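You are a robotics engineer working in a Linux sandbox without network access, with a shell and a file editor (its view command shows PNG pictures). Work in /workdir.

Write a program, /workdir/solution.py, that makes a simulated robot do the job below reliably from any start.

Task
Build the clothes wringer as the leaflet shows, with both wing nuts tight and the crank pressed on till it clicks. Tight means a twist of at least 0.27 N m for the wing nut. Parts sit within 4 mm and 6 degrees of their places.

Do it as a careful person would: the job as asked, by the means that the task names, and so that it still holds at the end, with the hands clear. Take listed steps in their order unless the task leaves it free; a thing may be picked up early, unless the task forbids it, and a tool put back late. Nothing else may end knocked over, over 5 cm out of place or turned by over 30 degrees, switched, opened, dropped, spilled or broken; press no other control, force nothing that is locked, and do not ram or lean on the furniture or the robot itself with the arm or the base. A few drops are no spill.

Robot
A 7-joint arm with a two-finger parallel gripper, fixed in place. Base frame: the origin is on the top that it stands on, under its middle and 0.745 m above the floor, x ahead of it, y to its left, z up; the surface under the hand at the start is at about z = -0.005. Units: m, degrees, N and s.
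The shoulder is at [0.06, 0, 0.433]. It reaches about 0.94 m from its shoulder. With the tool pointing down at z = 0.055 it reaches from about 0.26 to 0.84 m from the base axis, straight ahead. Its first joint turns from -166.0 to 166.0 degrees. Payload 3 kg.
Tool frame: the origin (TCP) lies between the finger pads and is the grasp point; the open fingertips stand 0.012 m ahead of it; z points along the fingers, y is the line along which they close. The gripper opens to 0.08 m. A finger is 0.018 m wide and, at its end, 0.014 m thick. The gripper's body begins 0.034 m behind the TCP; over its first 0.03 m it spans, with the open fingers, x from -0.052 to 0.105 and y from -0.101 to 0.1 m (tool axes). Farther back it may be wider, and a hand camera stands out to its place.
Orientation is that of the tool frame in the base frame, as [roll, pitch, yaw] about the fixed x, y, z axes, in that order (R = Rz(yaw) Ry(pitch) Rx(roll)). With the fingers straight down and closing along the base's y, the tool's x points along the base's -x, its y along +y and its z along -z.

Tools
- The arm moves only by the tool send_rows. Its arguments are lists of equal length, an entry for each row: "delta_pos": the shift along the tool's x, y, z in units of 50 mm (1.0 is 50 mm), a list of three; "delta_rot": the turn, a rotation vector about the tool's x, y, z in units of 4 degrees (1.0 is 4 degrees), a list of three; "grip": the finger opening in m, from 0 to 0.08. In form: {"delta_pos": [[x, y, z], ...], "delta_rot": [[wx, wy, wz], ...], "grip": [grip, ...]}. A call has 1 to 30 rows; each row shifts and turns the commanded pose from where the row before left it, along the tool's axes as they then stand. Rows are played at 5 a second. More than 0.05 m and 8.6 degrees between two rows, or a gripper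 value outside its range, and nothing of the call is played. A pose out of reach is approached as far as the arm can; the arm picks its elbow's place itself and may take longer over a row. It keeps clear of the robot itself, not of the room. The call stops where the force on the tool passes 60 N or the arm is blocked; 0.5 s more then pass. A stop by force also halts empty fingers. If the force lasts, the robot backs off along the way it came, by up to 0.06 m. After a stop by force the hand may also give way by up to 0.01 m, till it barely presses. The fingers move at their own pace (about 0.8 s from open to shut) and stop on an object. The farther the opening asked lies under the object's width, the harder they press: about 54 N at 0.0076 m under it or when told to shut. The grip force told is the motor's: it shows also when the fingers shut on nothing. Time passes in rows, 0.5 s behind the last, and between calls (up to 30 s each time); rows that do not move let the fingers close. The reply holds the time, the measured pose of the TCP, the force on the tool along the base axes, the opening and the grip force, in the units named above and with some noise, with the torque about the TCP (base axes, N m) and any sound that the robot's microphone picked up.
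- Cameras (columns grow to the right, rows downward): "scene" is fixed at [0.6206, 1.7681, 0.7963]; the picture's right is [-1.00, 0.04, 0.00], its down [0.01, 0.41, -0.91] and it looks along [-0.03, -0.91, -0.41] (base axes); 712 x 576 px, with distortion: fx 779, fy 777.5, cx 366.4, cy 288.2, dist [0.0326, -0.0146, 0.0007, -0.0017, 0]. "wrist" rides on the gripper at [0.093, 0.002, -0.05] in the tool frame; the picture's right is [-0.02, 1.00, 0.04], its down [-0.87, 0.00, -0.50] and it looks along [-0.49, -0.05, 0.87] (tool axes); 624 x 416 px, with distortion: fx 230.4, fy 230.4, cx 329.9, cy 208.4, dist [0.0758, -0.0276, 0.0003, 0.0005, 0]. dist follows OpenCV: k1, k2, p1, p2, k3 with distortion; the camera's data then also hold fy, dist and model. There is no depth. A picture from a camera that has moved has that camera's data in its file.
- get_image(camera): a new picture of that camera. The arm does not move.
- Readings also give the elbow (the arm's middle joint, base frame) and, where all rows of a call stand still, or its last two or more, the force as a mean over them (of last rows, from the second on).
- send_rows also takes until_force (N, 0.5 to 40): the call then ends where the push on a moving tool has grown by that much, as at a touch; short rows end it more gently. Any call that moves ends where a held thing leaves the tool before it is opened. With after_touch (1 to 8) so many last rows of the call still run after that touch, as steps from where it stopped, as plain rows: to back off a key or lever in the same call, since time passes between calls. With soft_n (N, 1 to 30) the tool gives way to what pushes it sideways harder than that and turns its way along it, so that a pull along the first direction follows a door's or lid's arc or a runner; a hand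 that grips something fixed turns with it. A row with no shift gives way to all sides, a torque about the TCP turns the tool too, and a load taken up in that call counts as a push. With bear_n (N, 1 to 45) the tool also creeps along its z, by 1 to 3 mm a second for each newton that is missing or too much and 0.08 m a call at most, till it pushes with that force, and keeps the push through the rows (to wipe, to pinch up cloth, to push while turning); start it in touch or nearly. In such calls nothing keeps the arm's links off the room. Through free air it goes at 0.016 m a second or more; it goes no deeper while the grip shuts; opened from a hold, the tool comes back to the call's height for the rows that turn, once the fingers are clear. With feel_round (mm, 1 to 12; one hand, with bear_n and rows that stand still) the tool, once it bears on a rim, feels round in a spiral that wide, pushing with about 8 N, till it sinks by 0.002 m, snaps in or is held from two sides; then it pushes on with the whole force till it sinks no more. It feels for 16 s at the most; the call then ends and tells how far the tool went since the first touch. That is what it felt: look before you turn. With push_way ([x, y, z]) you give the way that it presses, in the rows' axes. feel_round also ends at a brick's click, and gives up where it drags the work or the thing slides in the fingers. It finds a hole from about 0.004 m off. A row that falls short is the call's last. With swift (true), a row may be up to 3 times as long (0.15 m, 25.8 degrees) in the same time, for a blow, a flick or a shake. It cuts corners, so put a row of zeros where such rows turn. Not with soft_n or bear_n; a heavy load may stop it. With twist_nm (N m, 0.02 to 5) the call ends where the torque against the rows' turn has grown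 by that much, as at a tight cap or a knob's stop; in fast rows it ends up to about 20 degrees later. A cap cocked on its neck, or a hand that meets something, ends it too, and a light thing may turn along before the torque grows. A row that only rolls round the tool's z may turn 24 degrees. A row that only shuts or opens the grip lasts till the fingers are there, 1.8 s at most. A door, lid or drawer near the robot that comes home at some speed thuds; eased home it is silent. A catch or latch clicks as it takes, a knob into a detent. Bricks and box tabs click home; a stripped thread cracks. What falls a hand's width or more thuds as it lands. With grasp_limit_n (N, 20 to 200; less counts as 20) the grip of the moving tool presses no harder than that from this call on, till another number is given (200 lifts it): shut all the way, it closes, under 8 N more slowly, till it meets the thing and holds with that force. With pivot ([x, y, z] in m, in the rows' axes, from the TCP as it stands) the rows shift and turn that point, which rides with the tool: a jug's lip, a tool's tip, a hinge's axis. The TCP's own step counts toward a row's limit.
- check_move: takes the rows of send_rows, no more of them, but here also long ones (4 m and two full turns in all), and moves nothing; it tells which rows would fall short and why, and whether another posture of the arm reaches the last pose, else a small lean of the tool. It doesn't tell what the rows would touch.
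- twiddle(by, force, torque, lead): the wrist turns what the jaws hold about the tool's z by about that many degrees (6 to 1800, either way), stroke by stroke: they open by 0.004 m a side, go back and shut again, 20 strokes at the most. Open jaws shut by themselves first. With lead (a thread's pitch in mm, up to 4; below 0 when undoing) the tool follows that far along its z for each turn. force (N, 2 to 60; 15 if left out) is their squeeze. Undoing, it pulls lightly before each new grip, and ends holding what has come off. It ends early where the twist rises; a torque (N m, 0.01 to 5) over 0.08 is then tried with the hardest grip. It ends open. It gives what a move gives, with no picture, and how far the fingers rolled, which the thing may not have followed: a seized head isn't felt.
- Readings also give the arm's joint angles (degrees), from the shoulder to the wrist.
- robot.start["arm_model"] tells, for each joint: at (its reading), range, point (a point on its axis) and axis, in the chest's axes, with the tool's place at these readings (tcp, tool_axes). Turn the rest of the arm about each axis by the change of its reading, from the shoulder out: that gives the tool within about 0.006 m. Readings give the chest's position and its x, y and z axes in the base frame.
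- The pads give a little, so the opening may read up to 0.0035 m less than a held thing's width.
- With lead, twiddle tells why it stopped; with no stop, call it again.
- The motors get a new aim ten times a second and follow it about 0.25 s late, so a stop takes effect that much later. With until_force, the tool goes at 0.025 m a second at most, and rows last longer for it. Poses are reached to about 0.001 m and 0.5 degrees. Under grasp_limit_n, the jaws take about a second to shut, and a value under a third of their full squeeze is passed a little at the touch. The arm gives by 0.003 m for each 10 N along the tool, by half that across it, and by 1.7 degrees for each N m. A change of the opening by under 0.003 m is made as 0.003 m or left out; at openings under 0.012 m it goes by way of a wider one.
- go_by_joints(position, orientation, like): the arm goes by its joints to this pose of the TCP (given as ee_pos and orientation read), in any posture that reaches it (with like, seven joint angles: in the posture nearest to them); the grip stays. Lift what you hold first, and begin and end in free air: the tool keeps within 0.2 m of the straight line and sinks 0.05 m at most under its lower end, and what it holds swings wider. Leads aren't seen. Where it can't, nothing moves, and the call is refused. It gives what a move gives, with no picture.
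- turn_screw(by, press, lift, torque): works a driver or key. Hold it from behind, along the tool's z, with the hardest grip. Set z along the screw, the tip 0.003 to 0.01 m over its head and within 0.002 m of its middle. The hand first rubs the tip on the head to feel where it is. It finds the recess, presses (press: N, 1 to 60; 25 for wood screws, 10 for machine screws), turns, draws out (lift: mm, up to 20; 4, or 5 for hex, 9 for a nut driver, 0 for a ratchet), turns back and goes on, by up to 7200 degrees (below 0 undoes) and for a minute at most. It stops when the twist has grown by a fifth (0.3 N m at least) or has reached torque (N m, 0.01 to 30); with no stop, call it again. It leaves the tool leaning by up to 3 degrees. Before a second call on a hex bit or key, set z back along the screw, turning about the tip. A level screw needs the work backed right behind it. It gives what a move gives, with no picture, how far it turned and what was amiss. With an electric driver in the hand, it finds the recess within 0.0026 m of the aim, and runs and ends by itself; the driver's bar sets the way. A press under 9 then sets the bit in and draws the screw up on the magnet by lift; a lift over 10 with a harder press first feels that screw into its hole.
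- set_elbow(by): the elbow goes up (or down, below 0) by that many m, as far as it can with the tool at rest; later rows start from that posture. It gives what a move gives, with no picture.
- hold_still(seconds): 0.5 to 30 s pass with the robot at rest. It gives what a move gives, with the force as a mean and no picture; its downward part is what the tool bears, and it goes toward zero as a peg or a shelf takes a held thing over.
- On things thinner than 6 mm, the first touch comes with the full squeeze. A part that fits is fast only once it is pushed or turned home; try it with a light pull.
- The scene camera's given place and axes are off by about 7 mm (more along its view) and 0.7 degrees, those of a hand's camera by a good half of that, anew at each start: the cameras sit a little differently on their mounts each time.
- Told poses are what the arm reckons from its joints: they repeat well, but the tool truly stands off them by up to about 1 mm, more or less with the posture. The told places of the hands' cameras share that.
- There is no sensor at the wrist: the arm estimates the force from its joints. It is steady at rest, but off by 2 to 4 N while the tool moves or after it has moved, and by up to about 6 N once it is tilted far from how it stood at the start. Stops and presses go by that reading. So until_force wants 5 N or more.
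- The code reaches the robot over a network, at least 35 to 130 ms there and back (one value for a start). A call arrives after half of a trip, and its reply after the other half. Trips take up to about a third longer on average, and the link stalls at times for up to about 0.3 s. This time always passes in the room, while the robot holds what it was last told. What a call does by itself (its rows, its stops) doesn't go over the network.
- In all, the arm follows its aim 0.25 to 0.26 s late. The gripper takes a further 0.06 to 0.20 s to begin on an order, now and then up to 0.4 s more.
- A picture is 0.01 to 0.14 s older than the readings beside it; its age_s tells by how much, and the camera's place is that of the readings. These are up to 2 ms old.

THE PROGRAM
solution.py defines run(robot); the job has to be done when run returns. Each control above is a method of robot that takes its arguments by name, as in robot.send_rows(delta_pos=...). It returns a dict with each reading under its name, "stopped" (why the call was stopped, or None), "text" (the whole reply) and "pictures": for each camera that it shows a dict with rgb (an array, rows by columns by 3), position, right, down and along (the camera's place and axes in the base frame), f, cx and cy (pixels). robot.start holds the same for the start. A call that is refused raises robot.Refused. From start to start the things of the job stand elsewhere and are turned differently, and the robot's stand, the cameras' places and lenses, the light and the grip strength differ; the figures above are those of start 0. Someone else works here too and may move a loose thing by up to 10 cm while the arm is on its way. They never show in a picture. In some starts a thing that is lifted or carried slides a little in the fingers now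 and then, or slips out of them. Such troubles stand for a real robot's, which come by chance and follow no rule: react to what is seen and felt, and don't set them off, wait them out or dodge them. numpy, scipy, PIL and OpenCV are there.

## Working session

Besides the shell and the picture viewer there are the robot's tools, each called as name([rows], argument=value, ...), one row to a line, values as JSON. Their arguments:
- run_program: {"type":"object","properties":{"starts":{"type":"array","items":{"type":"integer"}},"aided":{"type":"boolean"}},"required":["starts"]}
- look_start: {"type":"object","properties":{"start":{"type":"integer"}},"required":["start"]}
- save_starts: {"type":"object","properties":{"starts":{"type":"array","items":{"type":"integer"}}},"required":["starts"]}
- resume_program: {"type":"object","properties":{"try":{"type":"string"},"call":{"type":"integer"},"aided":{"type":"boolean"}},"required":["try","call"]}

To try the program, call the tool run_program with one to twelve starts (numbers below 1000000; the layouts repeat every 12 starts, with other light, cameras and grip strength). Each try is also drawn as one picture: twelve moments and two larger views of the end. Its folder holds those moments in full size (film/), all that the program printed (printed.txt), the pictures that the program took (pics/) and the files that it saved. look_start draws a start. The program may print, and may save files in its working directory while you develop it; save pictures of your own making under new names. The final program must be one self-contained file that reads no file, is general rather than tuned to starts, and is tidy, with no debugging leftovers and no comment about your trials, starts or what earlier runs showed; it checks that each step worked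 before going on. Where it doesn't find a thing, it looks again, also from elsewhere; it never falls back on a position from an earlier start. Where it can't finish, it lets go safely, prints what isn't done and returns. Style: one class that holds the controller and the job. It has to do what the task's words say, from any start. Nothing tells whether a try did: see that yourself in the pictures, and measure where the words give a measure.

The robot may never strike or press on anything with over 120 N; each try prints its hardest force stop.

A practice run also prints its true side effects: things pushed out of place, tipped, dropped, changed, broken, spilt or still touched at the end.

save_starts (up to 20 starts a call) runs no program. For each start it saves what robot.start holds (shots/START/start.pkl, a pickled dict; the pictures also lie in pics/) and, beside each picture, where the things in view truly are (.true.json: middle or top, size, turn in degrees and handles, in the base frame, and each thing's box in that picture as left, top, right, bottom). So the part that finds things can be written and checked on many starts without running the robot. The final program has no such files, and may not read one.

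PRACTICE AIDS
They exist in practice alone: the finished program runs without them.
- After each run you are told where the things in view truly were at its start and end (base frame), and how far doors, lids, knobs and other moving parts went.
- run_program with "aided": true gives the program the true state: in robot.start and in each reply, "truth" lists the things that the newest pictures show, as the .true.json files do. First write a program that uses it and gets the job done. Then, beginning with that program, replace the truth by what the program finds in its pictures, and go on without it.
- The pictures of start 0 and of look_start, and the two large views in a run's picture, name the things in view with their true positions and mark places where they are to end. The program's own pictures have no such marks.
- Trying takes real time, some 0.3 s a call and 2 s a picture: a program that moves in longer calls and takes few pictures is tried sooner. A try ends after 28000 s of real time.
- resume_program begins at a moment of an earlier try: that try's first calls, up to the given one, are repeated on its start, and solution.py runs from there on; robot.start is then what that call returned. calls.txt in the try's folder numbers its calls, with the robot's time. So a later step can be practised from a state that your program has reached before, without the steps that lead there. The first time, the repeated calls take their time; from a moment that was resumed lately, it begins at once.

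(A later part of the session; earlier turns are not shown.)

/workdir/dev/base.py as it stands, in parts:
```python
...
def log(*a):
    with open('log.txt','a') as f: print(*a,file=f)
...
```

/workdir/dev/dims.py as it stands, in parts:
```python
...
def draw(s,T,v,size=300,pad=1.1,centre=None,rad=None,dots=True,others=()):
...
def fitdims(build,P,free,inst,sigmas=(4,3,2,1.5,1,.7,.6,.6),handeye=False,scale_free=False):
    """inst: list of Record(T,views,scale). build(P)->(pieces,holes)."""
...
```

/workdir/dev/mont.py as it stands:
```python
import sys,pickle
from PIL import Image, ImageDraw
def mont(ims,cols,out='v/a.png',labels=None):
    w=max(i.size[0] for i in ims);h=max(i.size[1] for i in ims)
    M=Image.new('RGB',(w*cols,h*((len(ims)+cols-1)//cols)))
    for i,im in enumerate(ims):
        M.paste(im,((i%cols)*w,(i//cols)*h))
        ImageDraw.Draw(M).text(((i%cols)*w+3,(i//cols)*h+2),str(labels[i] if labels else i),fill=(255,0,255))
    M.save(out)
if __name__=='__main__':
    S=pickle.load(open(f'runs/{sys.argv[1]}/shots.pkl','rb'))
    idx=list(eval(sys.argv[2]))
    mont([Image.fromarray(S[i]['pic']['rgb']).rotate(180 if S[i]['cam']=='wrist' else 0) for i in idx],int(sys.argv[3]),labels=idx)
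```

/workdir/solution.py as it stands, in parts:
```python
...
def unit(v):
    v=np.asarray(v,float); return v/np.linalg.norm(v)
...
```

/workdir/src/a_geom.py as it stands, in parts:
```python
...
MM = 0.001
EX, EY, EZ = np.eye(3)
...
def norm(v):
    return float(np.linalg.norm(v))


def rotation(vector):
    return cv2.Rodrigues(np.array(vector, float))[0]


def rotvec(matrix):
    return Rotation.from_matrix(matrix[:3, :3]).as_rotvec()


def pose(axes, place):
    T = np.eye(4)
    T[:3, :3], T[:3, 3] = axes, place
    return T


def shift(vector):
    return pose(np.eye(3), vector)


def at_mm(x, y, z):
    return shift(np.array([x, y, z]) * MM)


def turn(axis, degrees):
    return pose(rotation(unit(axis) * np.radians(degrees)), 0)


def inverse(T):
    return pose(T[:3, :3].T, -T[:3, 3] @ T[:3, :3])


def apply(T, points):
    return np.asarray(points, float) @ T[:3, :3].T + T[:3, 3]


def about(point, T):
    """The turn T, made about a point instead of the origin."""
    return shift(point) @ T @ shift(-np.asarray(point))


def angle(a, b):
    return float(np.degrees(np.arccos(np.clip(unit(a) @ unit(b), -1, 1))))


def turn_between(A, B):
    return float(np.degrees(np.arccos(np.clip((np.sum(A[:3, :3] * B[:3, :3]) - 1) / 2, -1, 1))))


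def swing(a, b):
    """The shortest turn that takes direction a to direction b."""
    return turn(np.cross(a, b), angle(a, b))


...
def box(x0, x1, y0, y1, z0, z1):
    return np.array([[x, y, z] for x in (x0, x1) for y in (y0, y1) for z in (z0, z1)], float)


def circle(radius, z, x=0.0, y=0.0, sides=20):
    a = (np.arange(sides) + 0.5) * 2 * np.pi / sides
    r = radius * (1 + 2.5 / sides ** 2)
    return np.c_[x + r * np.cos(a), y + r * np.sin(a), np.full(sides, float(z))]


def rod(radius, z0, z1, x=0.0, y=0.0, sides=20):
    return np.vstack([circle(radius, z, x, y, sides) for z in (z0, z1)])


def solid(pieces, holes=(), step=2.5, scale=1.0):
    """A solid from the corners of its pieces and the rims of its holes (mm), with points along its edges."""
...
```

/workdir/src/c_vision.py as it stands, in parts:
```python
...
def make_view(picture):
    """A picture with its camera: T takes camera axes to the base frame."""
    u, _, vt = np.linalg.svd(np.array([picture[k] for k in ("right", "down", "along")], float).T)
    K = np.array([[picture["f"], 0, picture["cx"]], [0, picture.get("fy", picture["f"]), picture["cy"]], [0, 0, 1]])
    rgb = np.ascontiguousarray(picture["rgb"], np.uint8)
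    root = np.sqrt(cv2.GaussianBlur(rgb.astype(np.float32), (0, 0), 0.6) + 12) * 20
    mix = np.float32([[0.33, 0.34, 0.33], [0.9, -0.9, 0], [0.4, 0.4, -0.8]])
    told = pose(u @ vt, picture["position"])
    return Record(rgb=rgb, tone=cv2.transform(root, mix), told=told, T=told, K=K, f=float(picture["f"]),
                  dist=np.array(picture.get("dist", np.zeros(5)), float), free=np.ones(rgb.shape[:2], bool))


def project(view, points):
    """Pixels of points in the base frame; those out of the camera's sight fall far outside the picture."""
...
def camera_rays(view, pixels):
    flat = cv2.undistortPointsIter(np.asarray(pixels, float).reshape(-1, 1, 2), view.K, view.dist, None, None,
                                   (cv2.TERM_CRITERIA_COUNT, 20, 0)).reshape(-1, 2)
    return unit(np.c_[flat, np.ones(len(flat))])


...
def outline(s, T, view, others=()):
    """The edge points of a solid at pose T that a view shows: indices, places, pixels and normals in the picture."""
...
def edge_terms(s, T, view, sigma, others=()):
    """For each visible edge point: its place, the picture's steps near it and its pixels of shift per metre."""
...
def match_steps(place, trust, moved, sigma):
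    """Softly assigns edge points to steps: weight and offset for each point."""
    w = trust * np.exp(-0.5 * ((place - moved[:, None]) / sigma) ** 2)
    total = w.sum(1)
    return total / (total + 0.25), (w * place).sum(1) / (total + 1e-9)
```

View /workdir/v/a.png

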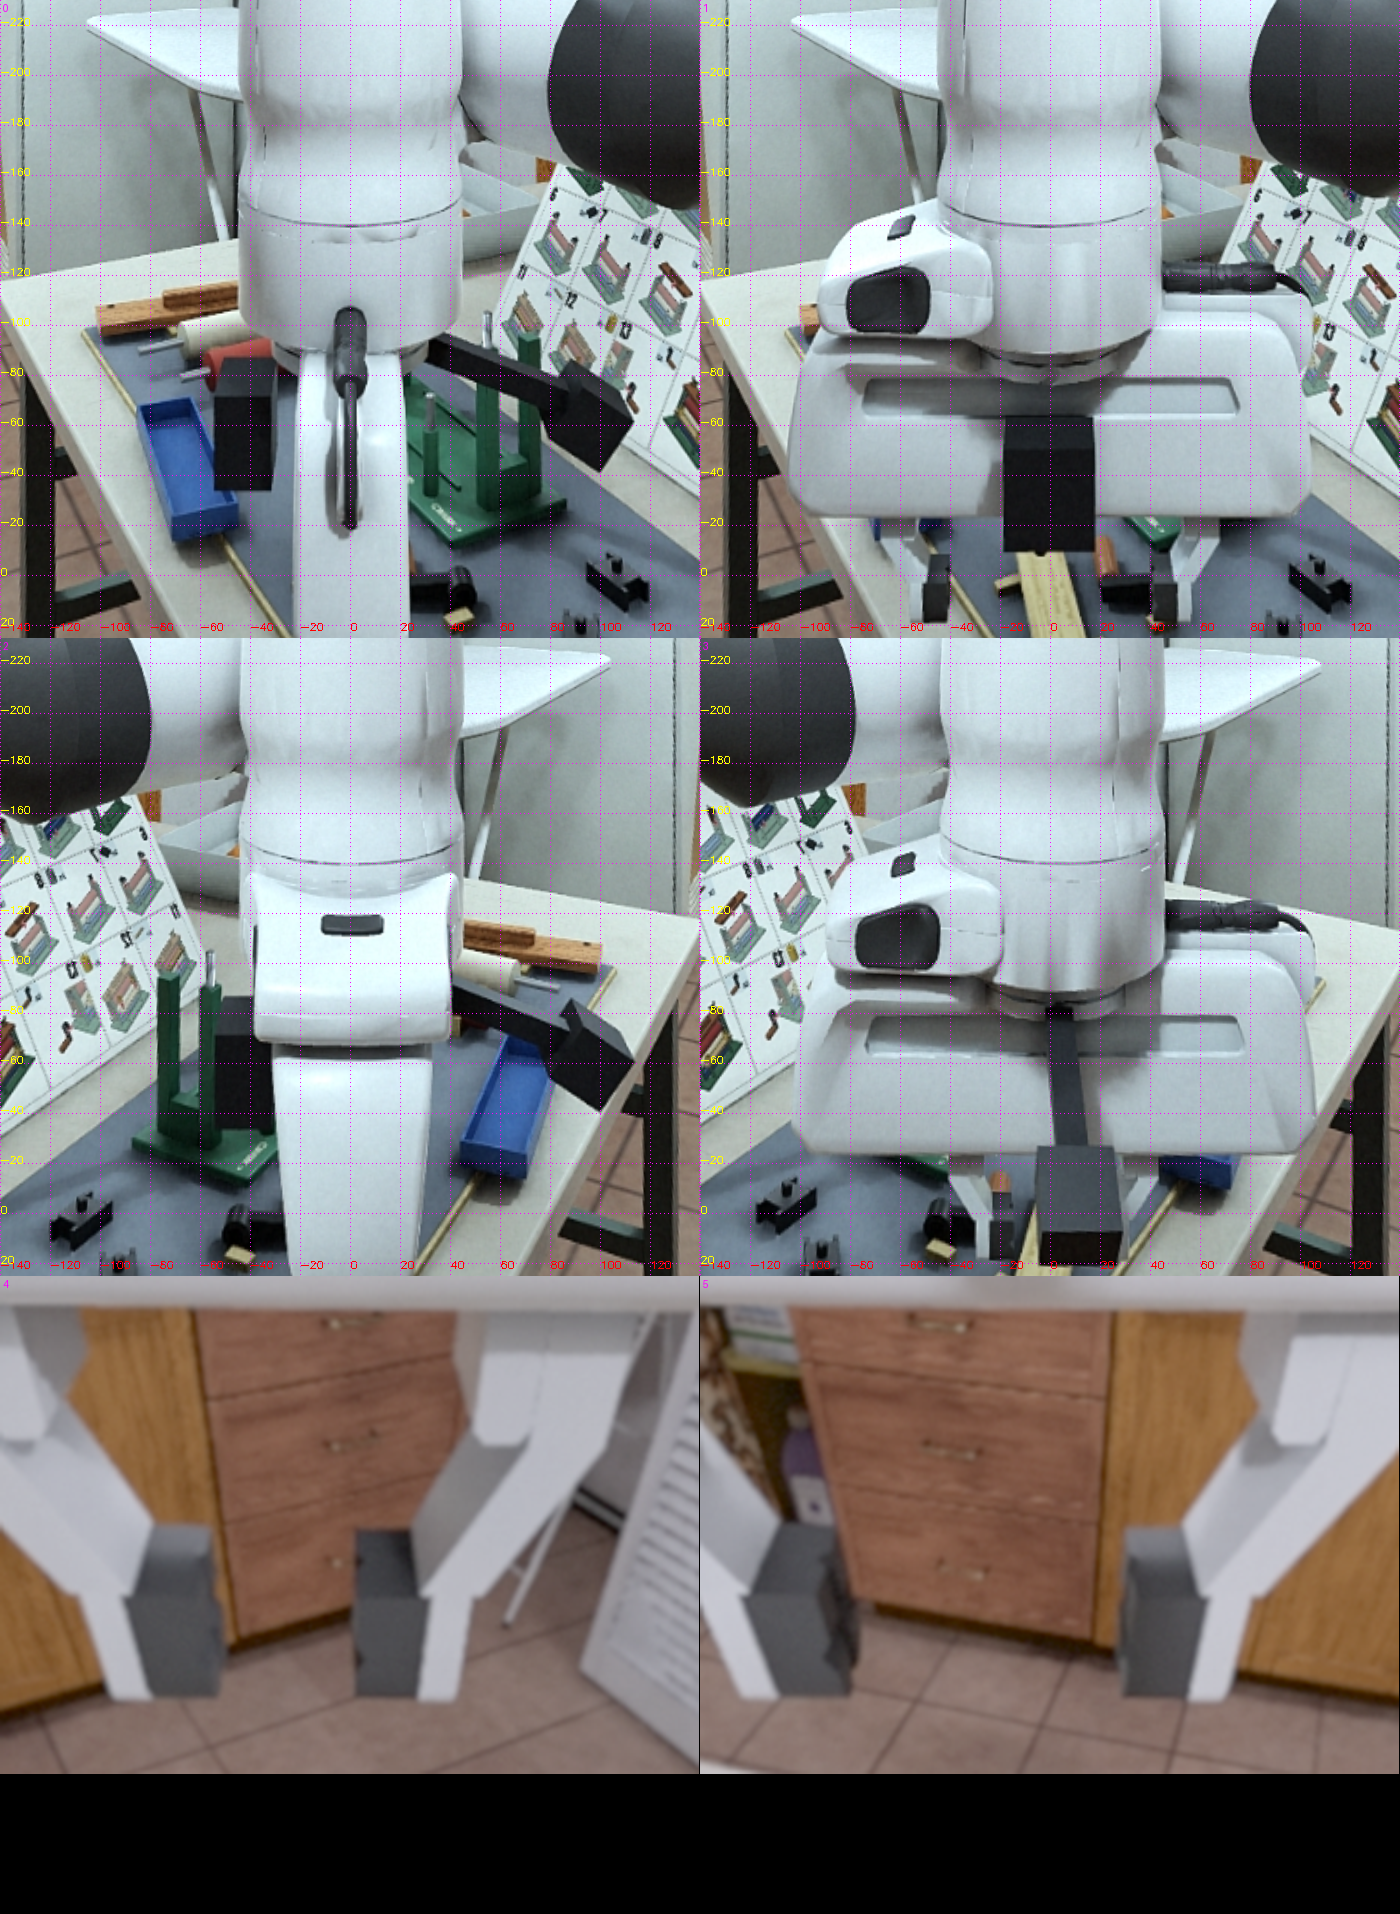

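```bash
cd /workdir; cat > dev/d_hand.py <<'EOF'
from dims import *
S=pickle.load(open('runs/006_start1/shots.pkl','rb'))
V=[]
for s in S[::2]:
    v=make_view(s['pic']); v.T=inverse(pose(s['R'],s['p']))@v.T; V.append(v)
s=S[1]; C=inverse(pose(s['R'],s['p']))@make_view(s['pic']).T; C[:3,3]*=1000; print(C)
def hand(p):
    return [box(p.bx0,p.bx1,-p.by,p.by,p.bz0,p.bz1),apply(C,box(p.cx0,p.cx1,p.cy0,p.cy1,p.cz0,p.cz1)),np.vstack([box(-p.x0,p.x0,-p.y0,p.y0,p.z0-.01,p.z0),box(-p.x1,p.x1,-p.y1,p.y1,-45,-44),box(-p.x2,p.x2,-p.y2,p.y2,-100,-99)]),rod(p.r,-150,-108,sides=32)],[]
P=dict(bx0=-52,bx1=-30,by=16,bz0=-82,bz1=-42,cx0=-13,cx1=13,cy0=-13,cy1=13,cz0=-25,cz1=-2,x0=17,y0=96,z0=-34,x1=20,y1=101,x2=24,y2=92,r=44)
I=[Record(T=np.eye(4),views=V,scale=1.)]
fitdims(hand,P,[],I,sigmas=(6,4,3),handeye=True)
fitdims(hand,P,list(P),I,sigmas=(4,3,3,2,2,1.5,1.5,1,1),handeye=True); print(I[0].T[:3,3]*1e3)
mont([draw(I[0].s,I[0].T,V[i],420,.95) for i in(0,1,4,6)],4)
EOF
python3 dev/d_hand.py; cp v/a.png v/b.png
cat >> src/c_vision.py <<'EOF'


def edge_maps(view, spread):
    """For eight directions, how much like an edge the picture is at or near each pixel (0 to 255)."""
    if spread not in view.maps:
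        gx, gy = (cv2.Sobel(view.tone, -1, dx, 1 - dx, scale=1 / 8) for dx in (1, 0))
        a, b = (cv2.GaussianBlur(cv2.transform(m, np.ones((1, 3))), (0, 0), 0.6) for m in (gx * gx - gy * gy, 2 * gx * gy))
        power = cv2.magnitude(a, b) + 1e-3
        crest = power / (power + 4.5 ** 2) * np.sqrt(power / cv2.dilate(power, np.ones((3, 3))))
        disc = cv2.getStructuringElement(cv2.MORPH_ELLIPSE, (2 * spread + 1,) * 2)
        maps = []
        for t in np.arange(8, dtype=np.float32) * np.float32(np.pi / 4):
            m = cv2.convertScaleAbs(crest * np.maximum((a * np.cos(t) + b * np.sin(t)) / power, 0) ** 2, alpha=255)
            maps.append(cv2.GaussianBlur(cv2.dilate(m, disc), (0, 0), 0.7 * spread) if spread else m)
        view.maps[spread] = np.array(maps)
    return view.maps[spread]


def edge_response(view, pixels, normals, spread):
    direction = np.round(np.arctan2(normals[:, 1], normals[:, 0]) * 8 / np.pi).astype(int) % 8
    h, w = view.free.shape
    u, v = (np.clip(pixels[..., k] + 0.5, 0, n - 1).astype(int) for k, n in enumerate((w, h)))
    return edge_maps(view, spread).ravel()[(direction * h + v) * w + u] / 255


def support(s, T, views, others=()):
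    """The share of the solid's visible edges that the pictures bear out."""
    found = [edge_response(view, *outline(s, T, view, others)[2:], 0) for view in views]
    return float(np.concatenate(found).sum() / (sum(map(len, found)) + 8))


def best_shift(s, T, views, shifts, spread, others=(), most=60):
    """Tries the pose at each of the shifts; gives the best score and pose."""
    total, count = np.zeros(len(shifts)), 6
    for view in views:
        _, points, pixels, normals = outline(s, T, view, others)
        few = np.linspace(0, len(points) - 1, min(most, len(points))).astype(int)
        slopes = (project(view, points[few, None] + np.eye(3) * MM) - pixels[few, None]) / MM
        moved = (shifts @ slopes.transpose(1, 0, 2).reshape(3, -1)).reshape(len(shifts), -1, 2)
        total += edge_response(view, pixels[few] + moved, normals[few], spread).sum(1)
        count += len(few)
    best = int(np.argmax(total))
    return total[best] / count, shift(shifts[best]) @ T


def grid(reach, step, heights=(0.0,)):
    side = np.arange(-(reach // step), reach // step + 1) * step
    return np.array([[x, y, z] for x in side for y in side for z in heights if np.hypot(x, y) <= reach])


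def refine(s, T, views, sigmas=(3, 2, 1.3, 0.9, 0.6), others=(), slack=None):
    """Moves a pose until the solid's edges lie on those in the pictures.

    slack = (axes, six spreads in mm and degrees) holds the pose near the one given, along and about those axes.
    """
    axes, spreads = slack or (np.eye(3), (30, 30, 30, 60, 60, 60))
    root = np.kron(np.eye(2), axes[:3, :3].T) / (np.array(spreads) * np.repeat([MM, np.pi / 180], 3))[:, None]
    hold, gone = root.T @ root, np.zeros(6)
    for sigma in sigmas:
        middle = apply(T, s.middle)
        terms = [e for view in views if (e := edge_terms(s, T, view, sigma, others))]
        if not terms:
            break
        J = np.vstack([np.c_[e.gain, np.cross(e.points - middle, e.gain)] for e in terms])
        place, trust = np.vstack([e.place for e in terms]), np.vstack([e.trust for e in terms])
        x = np.zeros(6)
        for _ in range(5):
            weight, offset = match_steps(place, trust, J @ x, sigma)
            x = np.linalg.solve((J.T * weight) @ J + hold, J.T @ (weight * offset) - hold @ gone)
        T = shift(x[:3]) @ about(middle, pose(rotation(x[3:]), 0)) @ T
        gone += x
    return T
EOF
sed -i 's/free=np.ones(rgb.shape\[:2\], bool))/free=np.ones(rgb.shape[:2], bool), maps={})/' src/c_vision.py
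cat > dev/t.py <<'EOF'
from dims import *
import json,time
def frame(scale):
    L=[box(-125.6,125.6,-71.3,42.7,3,10.2)]
    for s in(1,-1):
        L+=[box(s*95.95,s*110.3,t*14.65,t*27.2,10.2,139.3) for t in(1,-1)]
        L+=[box(s*95.95,s*110.3,-14.65,14.65,10.2,41),rod(3.7,139.3,167.2,s*103.15,-s*21,12),rod(6.1,10.2,64.45,s*66.9,-52.35,12),rod(3.5,64.45,91.9,s*66.9,-52.35,12)]
    return solid(L,step=5,scale=scale)
s=frame(1.);IM=[];out={}
for i in range(12):
    t0=time.time()
    v=make_view(pickle.load(open(f'shots/{i}/start.pkl','rb'))['pictures']['scene'])
    c=np.log(cv2.GaussianBlur(v.rgb.astype(np.float32),(0,0),1)+8)
    g=((c[...,1]-c[...,0]>.3)&(c[...,1]-c[...,2]>.08)).astype(np.uint8)
    n,lab,st,ce=cv2.connectedComponentsWithStats(g)
    for k in np.argsort(-st[1:,4])+1:
        r=camera_rays(v,ce[k])[0]@v.T[:3,:3].T; p=v.T[:3,3]+r*(.04-v.T[2,3])/r[2]
        if r[2]<0 and .25<np.hypot(*p[:2])<.85: break
    p[2]=.004
    B=sorted((best_shift(s,shift(p)@turn(EZ,a),[v],grid(.07,.005),3,most=150) for a in range(0,360,4)),key=lambda b:-b[0])
    R=[refine(s,T,[v],(5,4,3,2,1.3,.9),slack=(np.eye(3),(50,50,50,.3,.3,30))) for _,T in B[:4]]
    T=max(R,key=lambda T:support(s,T,[v]))
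    tr=json.load(open(f'shots/{i}/pics/000_scene.true.json'))['things']; sc=np.mean([max(t['size'])/d for t,d in zip(tr,(.183,.256,.237,.241,.176))])
    sup=support(s,T,[v]); z0=np.mean([t['foot_top_z'][0] for t in tr if t['name']=='drip pan'])
    e=v.T[:3,3]; T[:3,3]=e+(T[:3,3]-e)*sc; T[2,3]=z0; yaw=np.degrees(np.arctan2(T[1,0],T[0,0])); T=shift(T[:3,3])@turn(EZ,yaw)
    out[i]=(T,sc)
    print(i,round(sup,2),round(sc,3),round(yaw,1),'robot',(apply(inverse(T),[.06,0,0])*1e3)[:2].round(),round(time.time()-t0,1),[(t['name'].split()[1][:3],)+tuple((apply(inverse(T),t['centre'])[:2]*1e3/sc).round().astype(int).tolist()) for t in tr if t['name'].split()[1] in('pan','roller','bar','shelf','washer')])
    IM+=[apply(inverse(T),t['centre'])[:2]*1e3/sc for t in tr[5:]]
IM=np.array(IM);print(IM.min(0),IM.max(0))
pickle.dump(out,open('dev/rough.pkl','wb'))
EOF
python3 dev/t.py
```

```text
[[  0.    -0.81  -0.59  91.48]
 [  1.     0.01  -0.01  -6.93]
 [  0.01  -0.59   0.81 -46.44]
 [  0.     0.     0.     1.  ]]
w 0.614 rms 1.725 {} [1.0]
w 0.491 rms 0.599 {'bx0': -48.67, 'bx1': -27.96, 'by': 14.89, 'bz0': -79.89, 'bz1': -46.06, 'cx0': -12.22, 'cx1': 17.85, 'cy0': -3.47, 'cy1': 17.91, 'cz0': -24.24, 'cz1': -1.87, 'x0': 15.06, 'y0': 88.44, 'z0': -36.84, 'x1': 15.69, 'y1': 94.44, 'x2': 23.78, 'y2': 86.31, 'r': 41.52} [1.0]
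[-0.09 -0.01 -1.23]
0 0.54 1.0 125.1 robot [188. 436.] 0.4 [('pan', -66, -176), ('rol', -199, -47), ('rol', -276, -56), ('bar', -427, -119), ('she', 154, -175), ('was', 383, -85), ('was', 377, -159)]
1 0.6 0.968 131.3 robot [329. 406.] 0.4 [('pan', -84, -213), ('rol', -281, -65), ('rol', -205, -54), ('bar', -375, -85), ('she', 160, -177), ('was', 375, -92), ('was', 378, -165)]
2 0.58 1.01 122.9 robot [257. 380.] 0.4 [('pan', -54, -175), ('rol', -272, -65), ('rol', -195, -55), ('bar', -424, -36), ('she', 154, -176), ('was', 386, -90), ('was', 387, -170)]
3 0.58 1.009 138.4 robot [222. 383.] 0.4 [('pan', -53, -155), ('rol', -265, -45), ('rol', -189, -37), ('bar', -409, -118), ('she', 169, -174), ('was', 390, -81), ('was', 387, -161)]
4 0.58 1.04 145.4 robot [201. 463.] 0.4 [('pan', -58, -146), ('rol', -263, -51), ('rol', -186, -42), ('bar', -400, -58), ('she', 181, -152), ('was', 393, -86), ('was', 394, -166)]
5 0.58 0.983 128.8 robot [289. 435.] 0.4 [('pan', -43, -183), ('rol', -266, -58), ('rol', -189, -49), ('bar', -346, -15), ('she', 167, -184), ('was', 386, -99), ('was', 389, -175)]
6 0.55 1.023 146.5 robot [256. 364.] 0.4 [('pan', -52, -169), ('rol', -268, -69), ('rol', -192, -60), ('bar', -392, -23), ('she', 168, -159), ('was', 385, -101), ('was', 388, -173)]
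7 0.57 0.966 81.1 robot [319. 345.] 0.4 [('pan', -74, -168), ('rol', -274, -57), ('rol', -197, -48), ('bar', -460, 4), ('she', 144, -160), ('was', 379, -87), ('was', 379, -161)]
8 0.57 0.98 130.2 robot [222. 441.] 0.4 [('pan', -63, -174), ('rol', -283, -48), ('rol', -206, -38), ('bar', -398, -146), ('she', 131, -173), ('was', 373, -80), ('was', 376, -153)]
9 0.6 1.019 147.3 robot [199. 452.] 0.4 [('pan', -65, -196), ('rol', -288, -72), ('rol', -210, -62), ('bar', -443, -46), ('she', 141, -172), ('was', 364, -98), ('was', 371, -171)]
10 0.57 0.988 133.2 robot [265. 393.] 0.4 [('pan', -53, -168), ('rol', -262, -60), ('rol', -184, -52), ('bar', -418, -32), ('she', 174, -180), ('was', 397, -90), ('was', 395, -166)]
11 0.6 0.986 144.7 robot [246. 454.] 0.4 [('pan', -66, -200), ('rol', -289, -70), ('rol', -212, -59), ('bar', -432, -28), ('she', 144, -169), ('was', 364, -96), ('was', 370, -172)]
[ 113.31 -252.39] [494.4  154.03]
```

View /workdir/v/b.png

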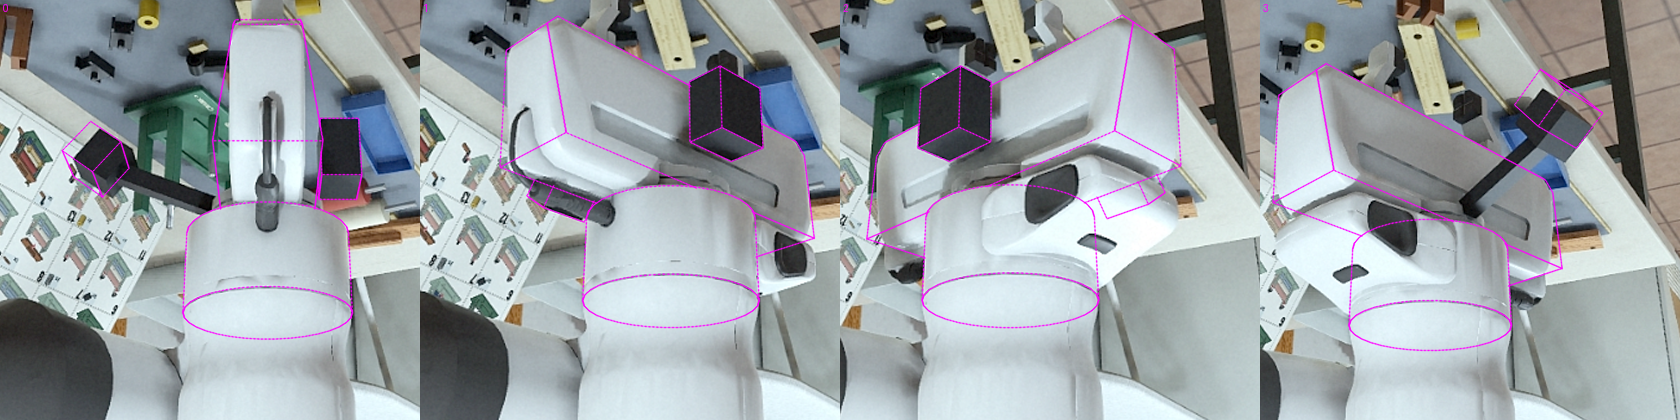

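```bash
cd /workdir; cat > src/b_shapes.py <<'EOF'


# ---------------------------------------------------------------- the kit (mm, at the nominal size)
# The frame's axes: x runs to the crank end, y to the back, z up from the board that it stands on.

SIDES = (1, -1)
POST_X, POST_TOP, SILL_TOP = 103.15, 139.3, 41.0
STUD_Y, STUD_TOP = 21.0, 167.2
PIN_X, PIN_Y, PIN_FOOT, PIN_TOP = 66.9, -52.35, 64.45, 91.9
ROLLER_RADIUS, SHAFT_RADIUS, DRIVE_END = 19.15, 4.7, 137.5


def frame_shape():
    pieces = [box(-125.6, 125.6, -71.3, 42.7, 3, 10.2)]
    for s in SIDES:
        pieces += [box(s * 95.95, s * 110.3, t * 14.65, t * 27.2, 10.2, POST_TOP) for t in SIDES]
        pieces += [box(s * 95.95, s * 110.3, -14.65, 14.65, 10.2, SILL_TOP),
                   rod(3.7, POST_TOP, STUD_TOP, s * POST_X, -s * STUD_Y, 12),
                   rod(6.1, 10.2, PIN_FOOT, s * PIN_X, PIN_Y, 12), rod(3.5, PIN_FOOT, PIN_TOP, s * PIN_X, PIN_Y, 12)]
    return pieces, []


def pan_shape():
    walls = [box(-91.3, 91.3, s * 24.3, s * 26.8, 0, 20.8) for s in SIDES]
    ends = [box(s * 88.8, s * 91.3, -24.3, 24.3, 0, 20.8) for s in SIDES]
    return walls + ends + [box(-88.8, 88.8, -24.3, 24.3, 0, 2.9)], []


def flanges(height):
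    return [box(t * 8.37, t * 11.8, s * 13.65, s * 19.8, 0, height) for s in SIDES for t in SIDES]


def fork_shape():
    prongs = [box(-11.8, 11.8, s * 5.42, s * 13.65, 0, 60.3) for s in SIDES]
    return prongs + flanges(60.3) + [box(-11.8, 11.8, -5.42, 5.42, 0, 12)], []


def roller_shape(end):
    return [rod(ROLLER_RADIUS, -88.2, 88.2, sides=28), rod(SHAFT_RADIUS, 88.2, end, sides=12),
            rod(SHAFT_RADIUS, -118.2, -88.2, sides=12)], []


def block_shape():
    return [box(-11.8, 11.8, -13.65, 13.65, 0, 14.3), rod(3.6, 14.3, 23, sides=12)] + flanges(14.3), []


def tube_shape(radius, bore, height):
    return [rod(radius, 0, height)], [(circle(bore, height, sides=16), EZ), (circle(bore, 0, sides=16), -EZ)]


def bar_shape():
    holes = [(circle(4.5, z, s * POST_X, -s * STUD_Y, 12), n) for s in SIDES for z, n in ((9.5, EZ), (0, -EZ))]
    return [box(-120.5, 120.5, -27.6, 27.6, 0, 9.5), box(-47.5, 47.5, -8.5, 8.5, 9.5, 25)], holes


def nut_shape():
    wing = [(6.86, 2.54), (16.82, 8.75), (18.87, 19.9), (11.72, 20.66), (6.86, 12.05)]
    hub, holes = tube_shape(7.46, 4.1, 12.54)
    return hub + [np.array([[s * x, y, z] for x, z in wing for y in (-1.45, 1.45)]) for s in SIDES], holes


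def shelf_shape():
    holes = [(circle(4.2, z, s * PIN_X, 0, 12), n) for s in SIDES for z, n in ((8.4, EZ), (0, -EZ))]
    return [box(-87.9, 87.9, -17.15, 17.15, 0, 8.4)], holes


def crank_shape():
    return ([rod(9.7, 0, 18.9), box(6, 44, -6.1, 6.1, 8.6, 18.9), rod(8.37, 18.9, 63.8, 37)],
            [(circle(5, 0, sides=12), -EZ)])


def finger_shape(opening):
    """Both fingers in tool axes: pad, the tip behind it, the slanted shank and the root."""
    pieces = [box(-8.7, 8.7, 0, 9.5, -6, 12), box(-8.7, 8.7, 9.5, 14.5, -6, 12),
              np.vstack([box(-8.7, 8.7, 8, 16, -6.1, -6), box(-10.5, 10.5, 19, 26.4, -23, -22.9)]),
              box(-10.5, 10.5, 12, 26.4, -36, -23)]
    return [(p + [0, opening / MM / 2, 0]) * [1, s, 1] for p in pieces for s in SIDES], []


def palm_shape():
    """The rest of the hand in tool axes: body, the box on its back, the camera with its stalk, and the flange."""
    body = np.vstack([box(-17, 17, -97, 97, -35, -34), box(-20.5, 20.5, -103, 101, -44, -40),
                      box(-26, 26, -103, 101, -108, -100)])
    camera = apply(shift([88, 0, -50]) @ turn(EY, -34), box(-13, 13, -14, 14, -23, 1))
    stalk = np.vstack([box(28, 29, -5, 5, -102, -90), box(90, 91, -5, 5, -72, -60)])
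    return [body, box(-52, -26, -16, 16, -84, -46), camera, stalk, rod(46, -250, -98, sides=10),
            box(-36, 36, -100, 100, -148, -106)], []
EOF
cat > src/e_arm.py <<'EOF'


class WringerBuilder:
    """The arm's controller and the job."""

    def __init__(self, robot):
        self.robot = robot
        self.reply = self.tool = self.joints = self.opening = None
        self.note(robot.start)
        self.aim, self.grip = self.tool, self.opening
        model = robot.start["arm_model"]
        joints = np.array(model["point"]) + robot.start["chest position"]
        self.shoulder = joints[1]
        self.upper_arm, self.forearm = norm(joints[3] - joints[1]), norm(joints[4] - joints[3])
        wrist = np.array(model["tool_axes"]) @ (np.array(model["point"][4]) - model["tcp"])
        self.wrist_aside, self.wrist_back = norm(wrist[:2]), -wrist[2]
        self.forearm_bend = np.radians(angle(joints[4] - joints[3], model["axis"][4]))
        self.ranges = np.array(model["range"])
        self.mount = inverse(self.tool) @ make_view(robot.start["pictures"]["wrist"]).told
        self.lens = np.eye(4)

    # ------------------------------------------------------------ the arm

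    def note(self, reply):
        self.reply = reply
        self.tool = pose(Rotation.from_euler("xyz", reply["orientation"], degrees=True).as_matrix(), reply["ee_pos"])
        self.joints, self.opening = np.array(reply["joint angles"]), reply["opening"]
        return reply

    def posture(self, T):
        """The arm with its elbow up and the tool at T, or None if that is out of reach."""
        z = T[:3, 2]
        knuckle = T[:3, 3] - z * self.wrist_back
        hinge = unit(np.cross(EZ, knuckle - self.shoulder))
        for _ in range(8):
            hinge = unit(hinge - z * (hinge @ z))
            wrist = knuckle + np.cross(hinge, z) * self.wrist_aside
            span = wrist - self.shoulder
            length, out = norm(span), unit(span * [1, 1, 0])
            if not 0.25 < length < self.upper_arm + self.forearm - 0.012:
                return None
            dip = np.arccos((length ** 2 + self.forearm ** 2 - self.upper_arm ** 2) / (2 * length * self.forearm))
            dip -= np.arcsin(span[2] / length)
            axis = out * np.cos(dip + self.forearm_bend) - EZ * np.sin(dip + self.forearm_bend)
            level, across = np.cross(EZ, out), unit(np.cross(axis, z))
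            sign = 1 if across @ level >= 0 or angle(axis, z) > 45 else -1
            hinge = unit(hinge + 2 * sign * across)
        inward = np.cross(hinge, z)
        roll = np.degrees(np.arctan2(np.cross(inward, T[:3, 0]) @ z, inward @ T[:3, 0]))
        middle = self.ranges[6].mean()
        return Record(wrist=wrist, hinge=hinge, axis=axis, swivel=angle(hinge, level), bend=sign * angle(axis, z),
                      roll=(roll - middle + 180) % 360 - 180 + middle, stretch=length)

    def lean_and_heading(self, T):
        """A tool pose as a lean from straight down and a heading, counted the way that the last joint can turn."""
        lean = swing(-EZ, T[:3, 2])
        x = lean[:3, :3].T @ T[:3, 0]
        heading = np.degrees(np.arctan2(-x[1], -x[0]))
        arm = self.posture(T)
        out = T[:3, 3] - T[:3, 2] * self.wrist_back - self.shoulder
        near = np.degrees(np.arctan2(out[1], out[0])) - (arm.roll if arm else self.ranges[6].mean())
        return rotvec(lean), (heading - near + 180) % 360 - 180 + near

    def between(self, A, B, step, swivel):
        """Tool poses from A to B, at most step metres and swivel degrees apart, easing in and out."""
        (lean_a, heading_a), (lean_b, heading_b) = self.lean_and_heading(A), self.lean_and_heading(B)
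        sweep = abs(heading_b - heading_a) + np.degrees(norm(lean_b - lean_a))
        count = max(1, int(np.ceil(max(norm(B[:3, 3] - A[:3, 3]) / step, sweep / swivel))))
        pace = np.ones(count) if count < 3 else np.r_[0.4, np.ones(count), 0.4]
        return [pose(rotation(lean_a + (lean_b - lean_a) * u), A[:3, 3] + (B[:3, 3] - A[:3, 3]) * u)
                @ turn(EZ, heading_a + (heading_b - heading_a) * u) @ turn(EY, 180) for u in np.cumsum(pace) / pace.sum()]

    def play(self, poses, **options):
        """Sends the tool through the poses, one row each."""
        for first in range(0, len(poses), 30):
            batch = poses[first:first + 30]
            rows = [inverse(a) @ b for a, b in zip([self.aim] + batch, batch)]
            self.note(self.robot.send_rows(delta_pos=[(row[:3, 3] / 0.05).tolist() for row in rows],
                                           delta_rot=[(np.degrees(rotvec(row)) / 4).tolist() for row in rows],
                                           grip=[float(self.grip)] * len(rows), **options))
            self.aim = batch[-1]
            log("  play", len(rows), options or "", "at", self.where(), "err", (self.tool[:3, 3] - self.aim[:3, 3]) / MM, round(turn_between(self.tool, self.aim), 2), self.reply["ft_force"], "open", self.opening, "q", self.joints.round().tolist(), self.reply["stopped"] or "")  # DEV
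            if self.reply["stopped"]:
                self.aim = self.tool
                return False
        return True

    def move(self, *goals, step=0.04, swivel=8.0, rest=0):
        """Moves through free air by way of the given poses; tells whether the tool arrived."""
        poses = []
        for a, b in zip((self.aim,) + goals, goals):
            poses += self.between(a, b, step, swivel)
        self.play(poses + poses[-1:] * rest)
        miss = inverse(self.aim) @ self.tool
        share = 1.0 if norm(miss[:3, 3]) > 2 * MM or turn_between(miss, np.eye(4)) > 1 else 0.2 * (len(poses) > 3)
        self.aim = self.aim @ pose(rotation(rotvec(miss) * share), miss[:3, 3] * share)
        return norm(self.tool[:3, 3] - goals[-1][:3, 3]) < 6 * MM and turn_between(self.tool, goals[-1]) < 3

    def picture(self):
        """A new view from the hand's camera, which also tells the tool's pose more finely than the readings."""
        picture = self.robot.get_image(camera="wrist")["pictures"]["wrist"]
        view = make_view(picture)
        view.T, view.tool, view.opening = view.told @ self.lens, view.told @ inverse(self.mount), self.opening
        view.id = keep_shot(picture, self)  # DEV
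        return view

    def stance(self, x, y, z, heading, pitch=0.0):
        """A tool pose over the frame's point (mm): the camera looks along heading, and further down by pitch."""
        return self.frame @ at_mm(x, y, z) @ turn(EZ, heading) @ turn(EY, 180 + pitch)
EOF
cat > dev/devlib.py <<'EOF'


import pickle, time, os, json, traceback
np.set_printoptions(precision=2, suppress=True, linewidth=250)
_T0 = time.time()
_N = [0]
def log(*a):
    with open('log.txt', 'a') as f: print(*a, file=f)
def keep_shot(picture, b):
    os.makedirs('shots', exist_ok=True); _N[0] += 1
    p = dict(picture); p['rgb'] = cv2.imencode('.png', p['rgb'])[1]
    pickle.dump(dict(pic=p, tool=b.tool, opening=b.opening, q=b.joints, lens=b.lens, mount=b.mount), open(f'shots/{_N[0]:03d}.pkl', 'wb'))
    log('  shot', _N[0], 'real', round(time.time() - _T0), 'cpu', round(time.process_time()), 'sim', b.reply['time'])
    return _N[0]
WringerBuilder.where = lambda self: (apply(inverse(self.frame), self.tool[:3, 3]) / MM).round(1) if getattr(self, 'frame', None) is not None else self.tool[:3, 3]
EOF
cat > dev/e2.py <<'EOF'
def run(robot):
    b=WringerBuilder(robot); s=solid(*frame_shape(),step=5)
    v=make_view(robot.start['pictures']['scene'])
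    c=np.log(cv2.GaussianBlur(v.rgb.astype(np.float32),(0,0),1)+8)
    g=((c[...,1]-c[...,0]>.3)&(c[...,1]-c[...,2]>.08)).astype(np.uint8)
    n,lab,st,ce=cv2.connectedComponentsWithStats(g)
    for k in np.argsort(-st[1:,4])+1:
        r=camera_rays(v,ce[k])[0]@v.T[:3,:3].T; p=v.T[:3,3]+r*(.04-v.T[2,3])/r[2]
        if r[2]<0 and .25<np.hypot(*p[:2])<.85: break
    p[2]=.004
    B=sorted((best_shift(s,shift(p)@turn(EZ,a),[v],grid(.07,.005),3,most=150) for a in range(0,360,4)),key=lambda b:-b[0])
    T=refine(s,B[0][1],[v],(5,4,3,2,1.3,.9),slack=(np.eye(3),(50,50,50,.3,.3,30)))
    e=v.T[:3,3]; b.frame=shift(e+(T[:3,3]-e)*(.004-e[2])/(T[2,3]-e[2]))@turn(EZ,np.degrees(np.arctan2(T[1,0],T[0,0])))
    pickle.dump(dict(frame=b.frame,start=dict(robot.start)),open('info.pkl','wb'))
    for st in [(70,-10,235,180,-10),(-110,-10,220,200,25),(-290,-60,200,200,0),(-300,-120,200,270,0),(-20,-40,220,270,10),(-70,-20,220,360,-10),(0,-50,220,420,20),(180,-130,215,380,25),
               (350,-150,140,360,15),(350,30,140,360,15),(400,-60,140,270,15),(240,0,150,270,15),(250,-170,140,270,15),(370,-130,140,200,15),(300,20,150,190,15)]:
        T=b.stance(*st); b.move(T,rest=1); b.picture(); a=b.posture(T); log(a and (round(a.swivel),round(a.bend),round(a.roll)))
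EOF
cat src/[a-e]_*.py dev/devlib.py dev/e2.py > solution.py
```

```text
(no output)
```

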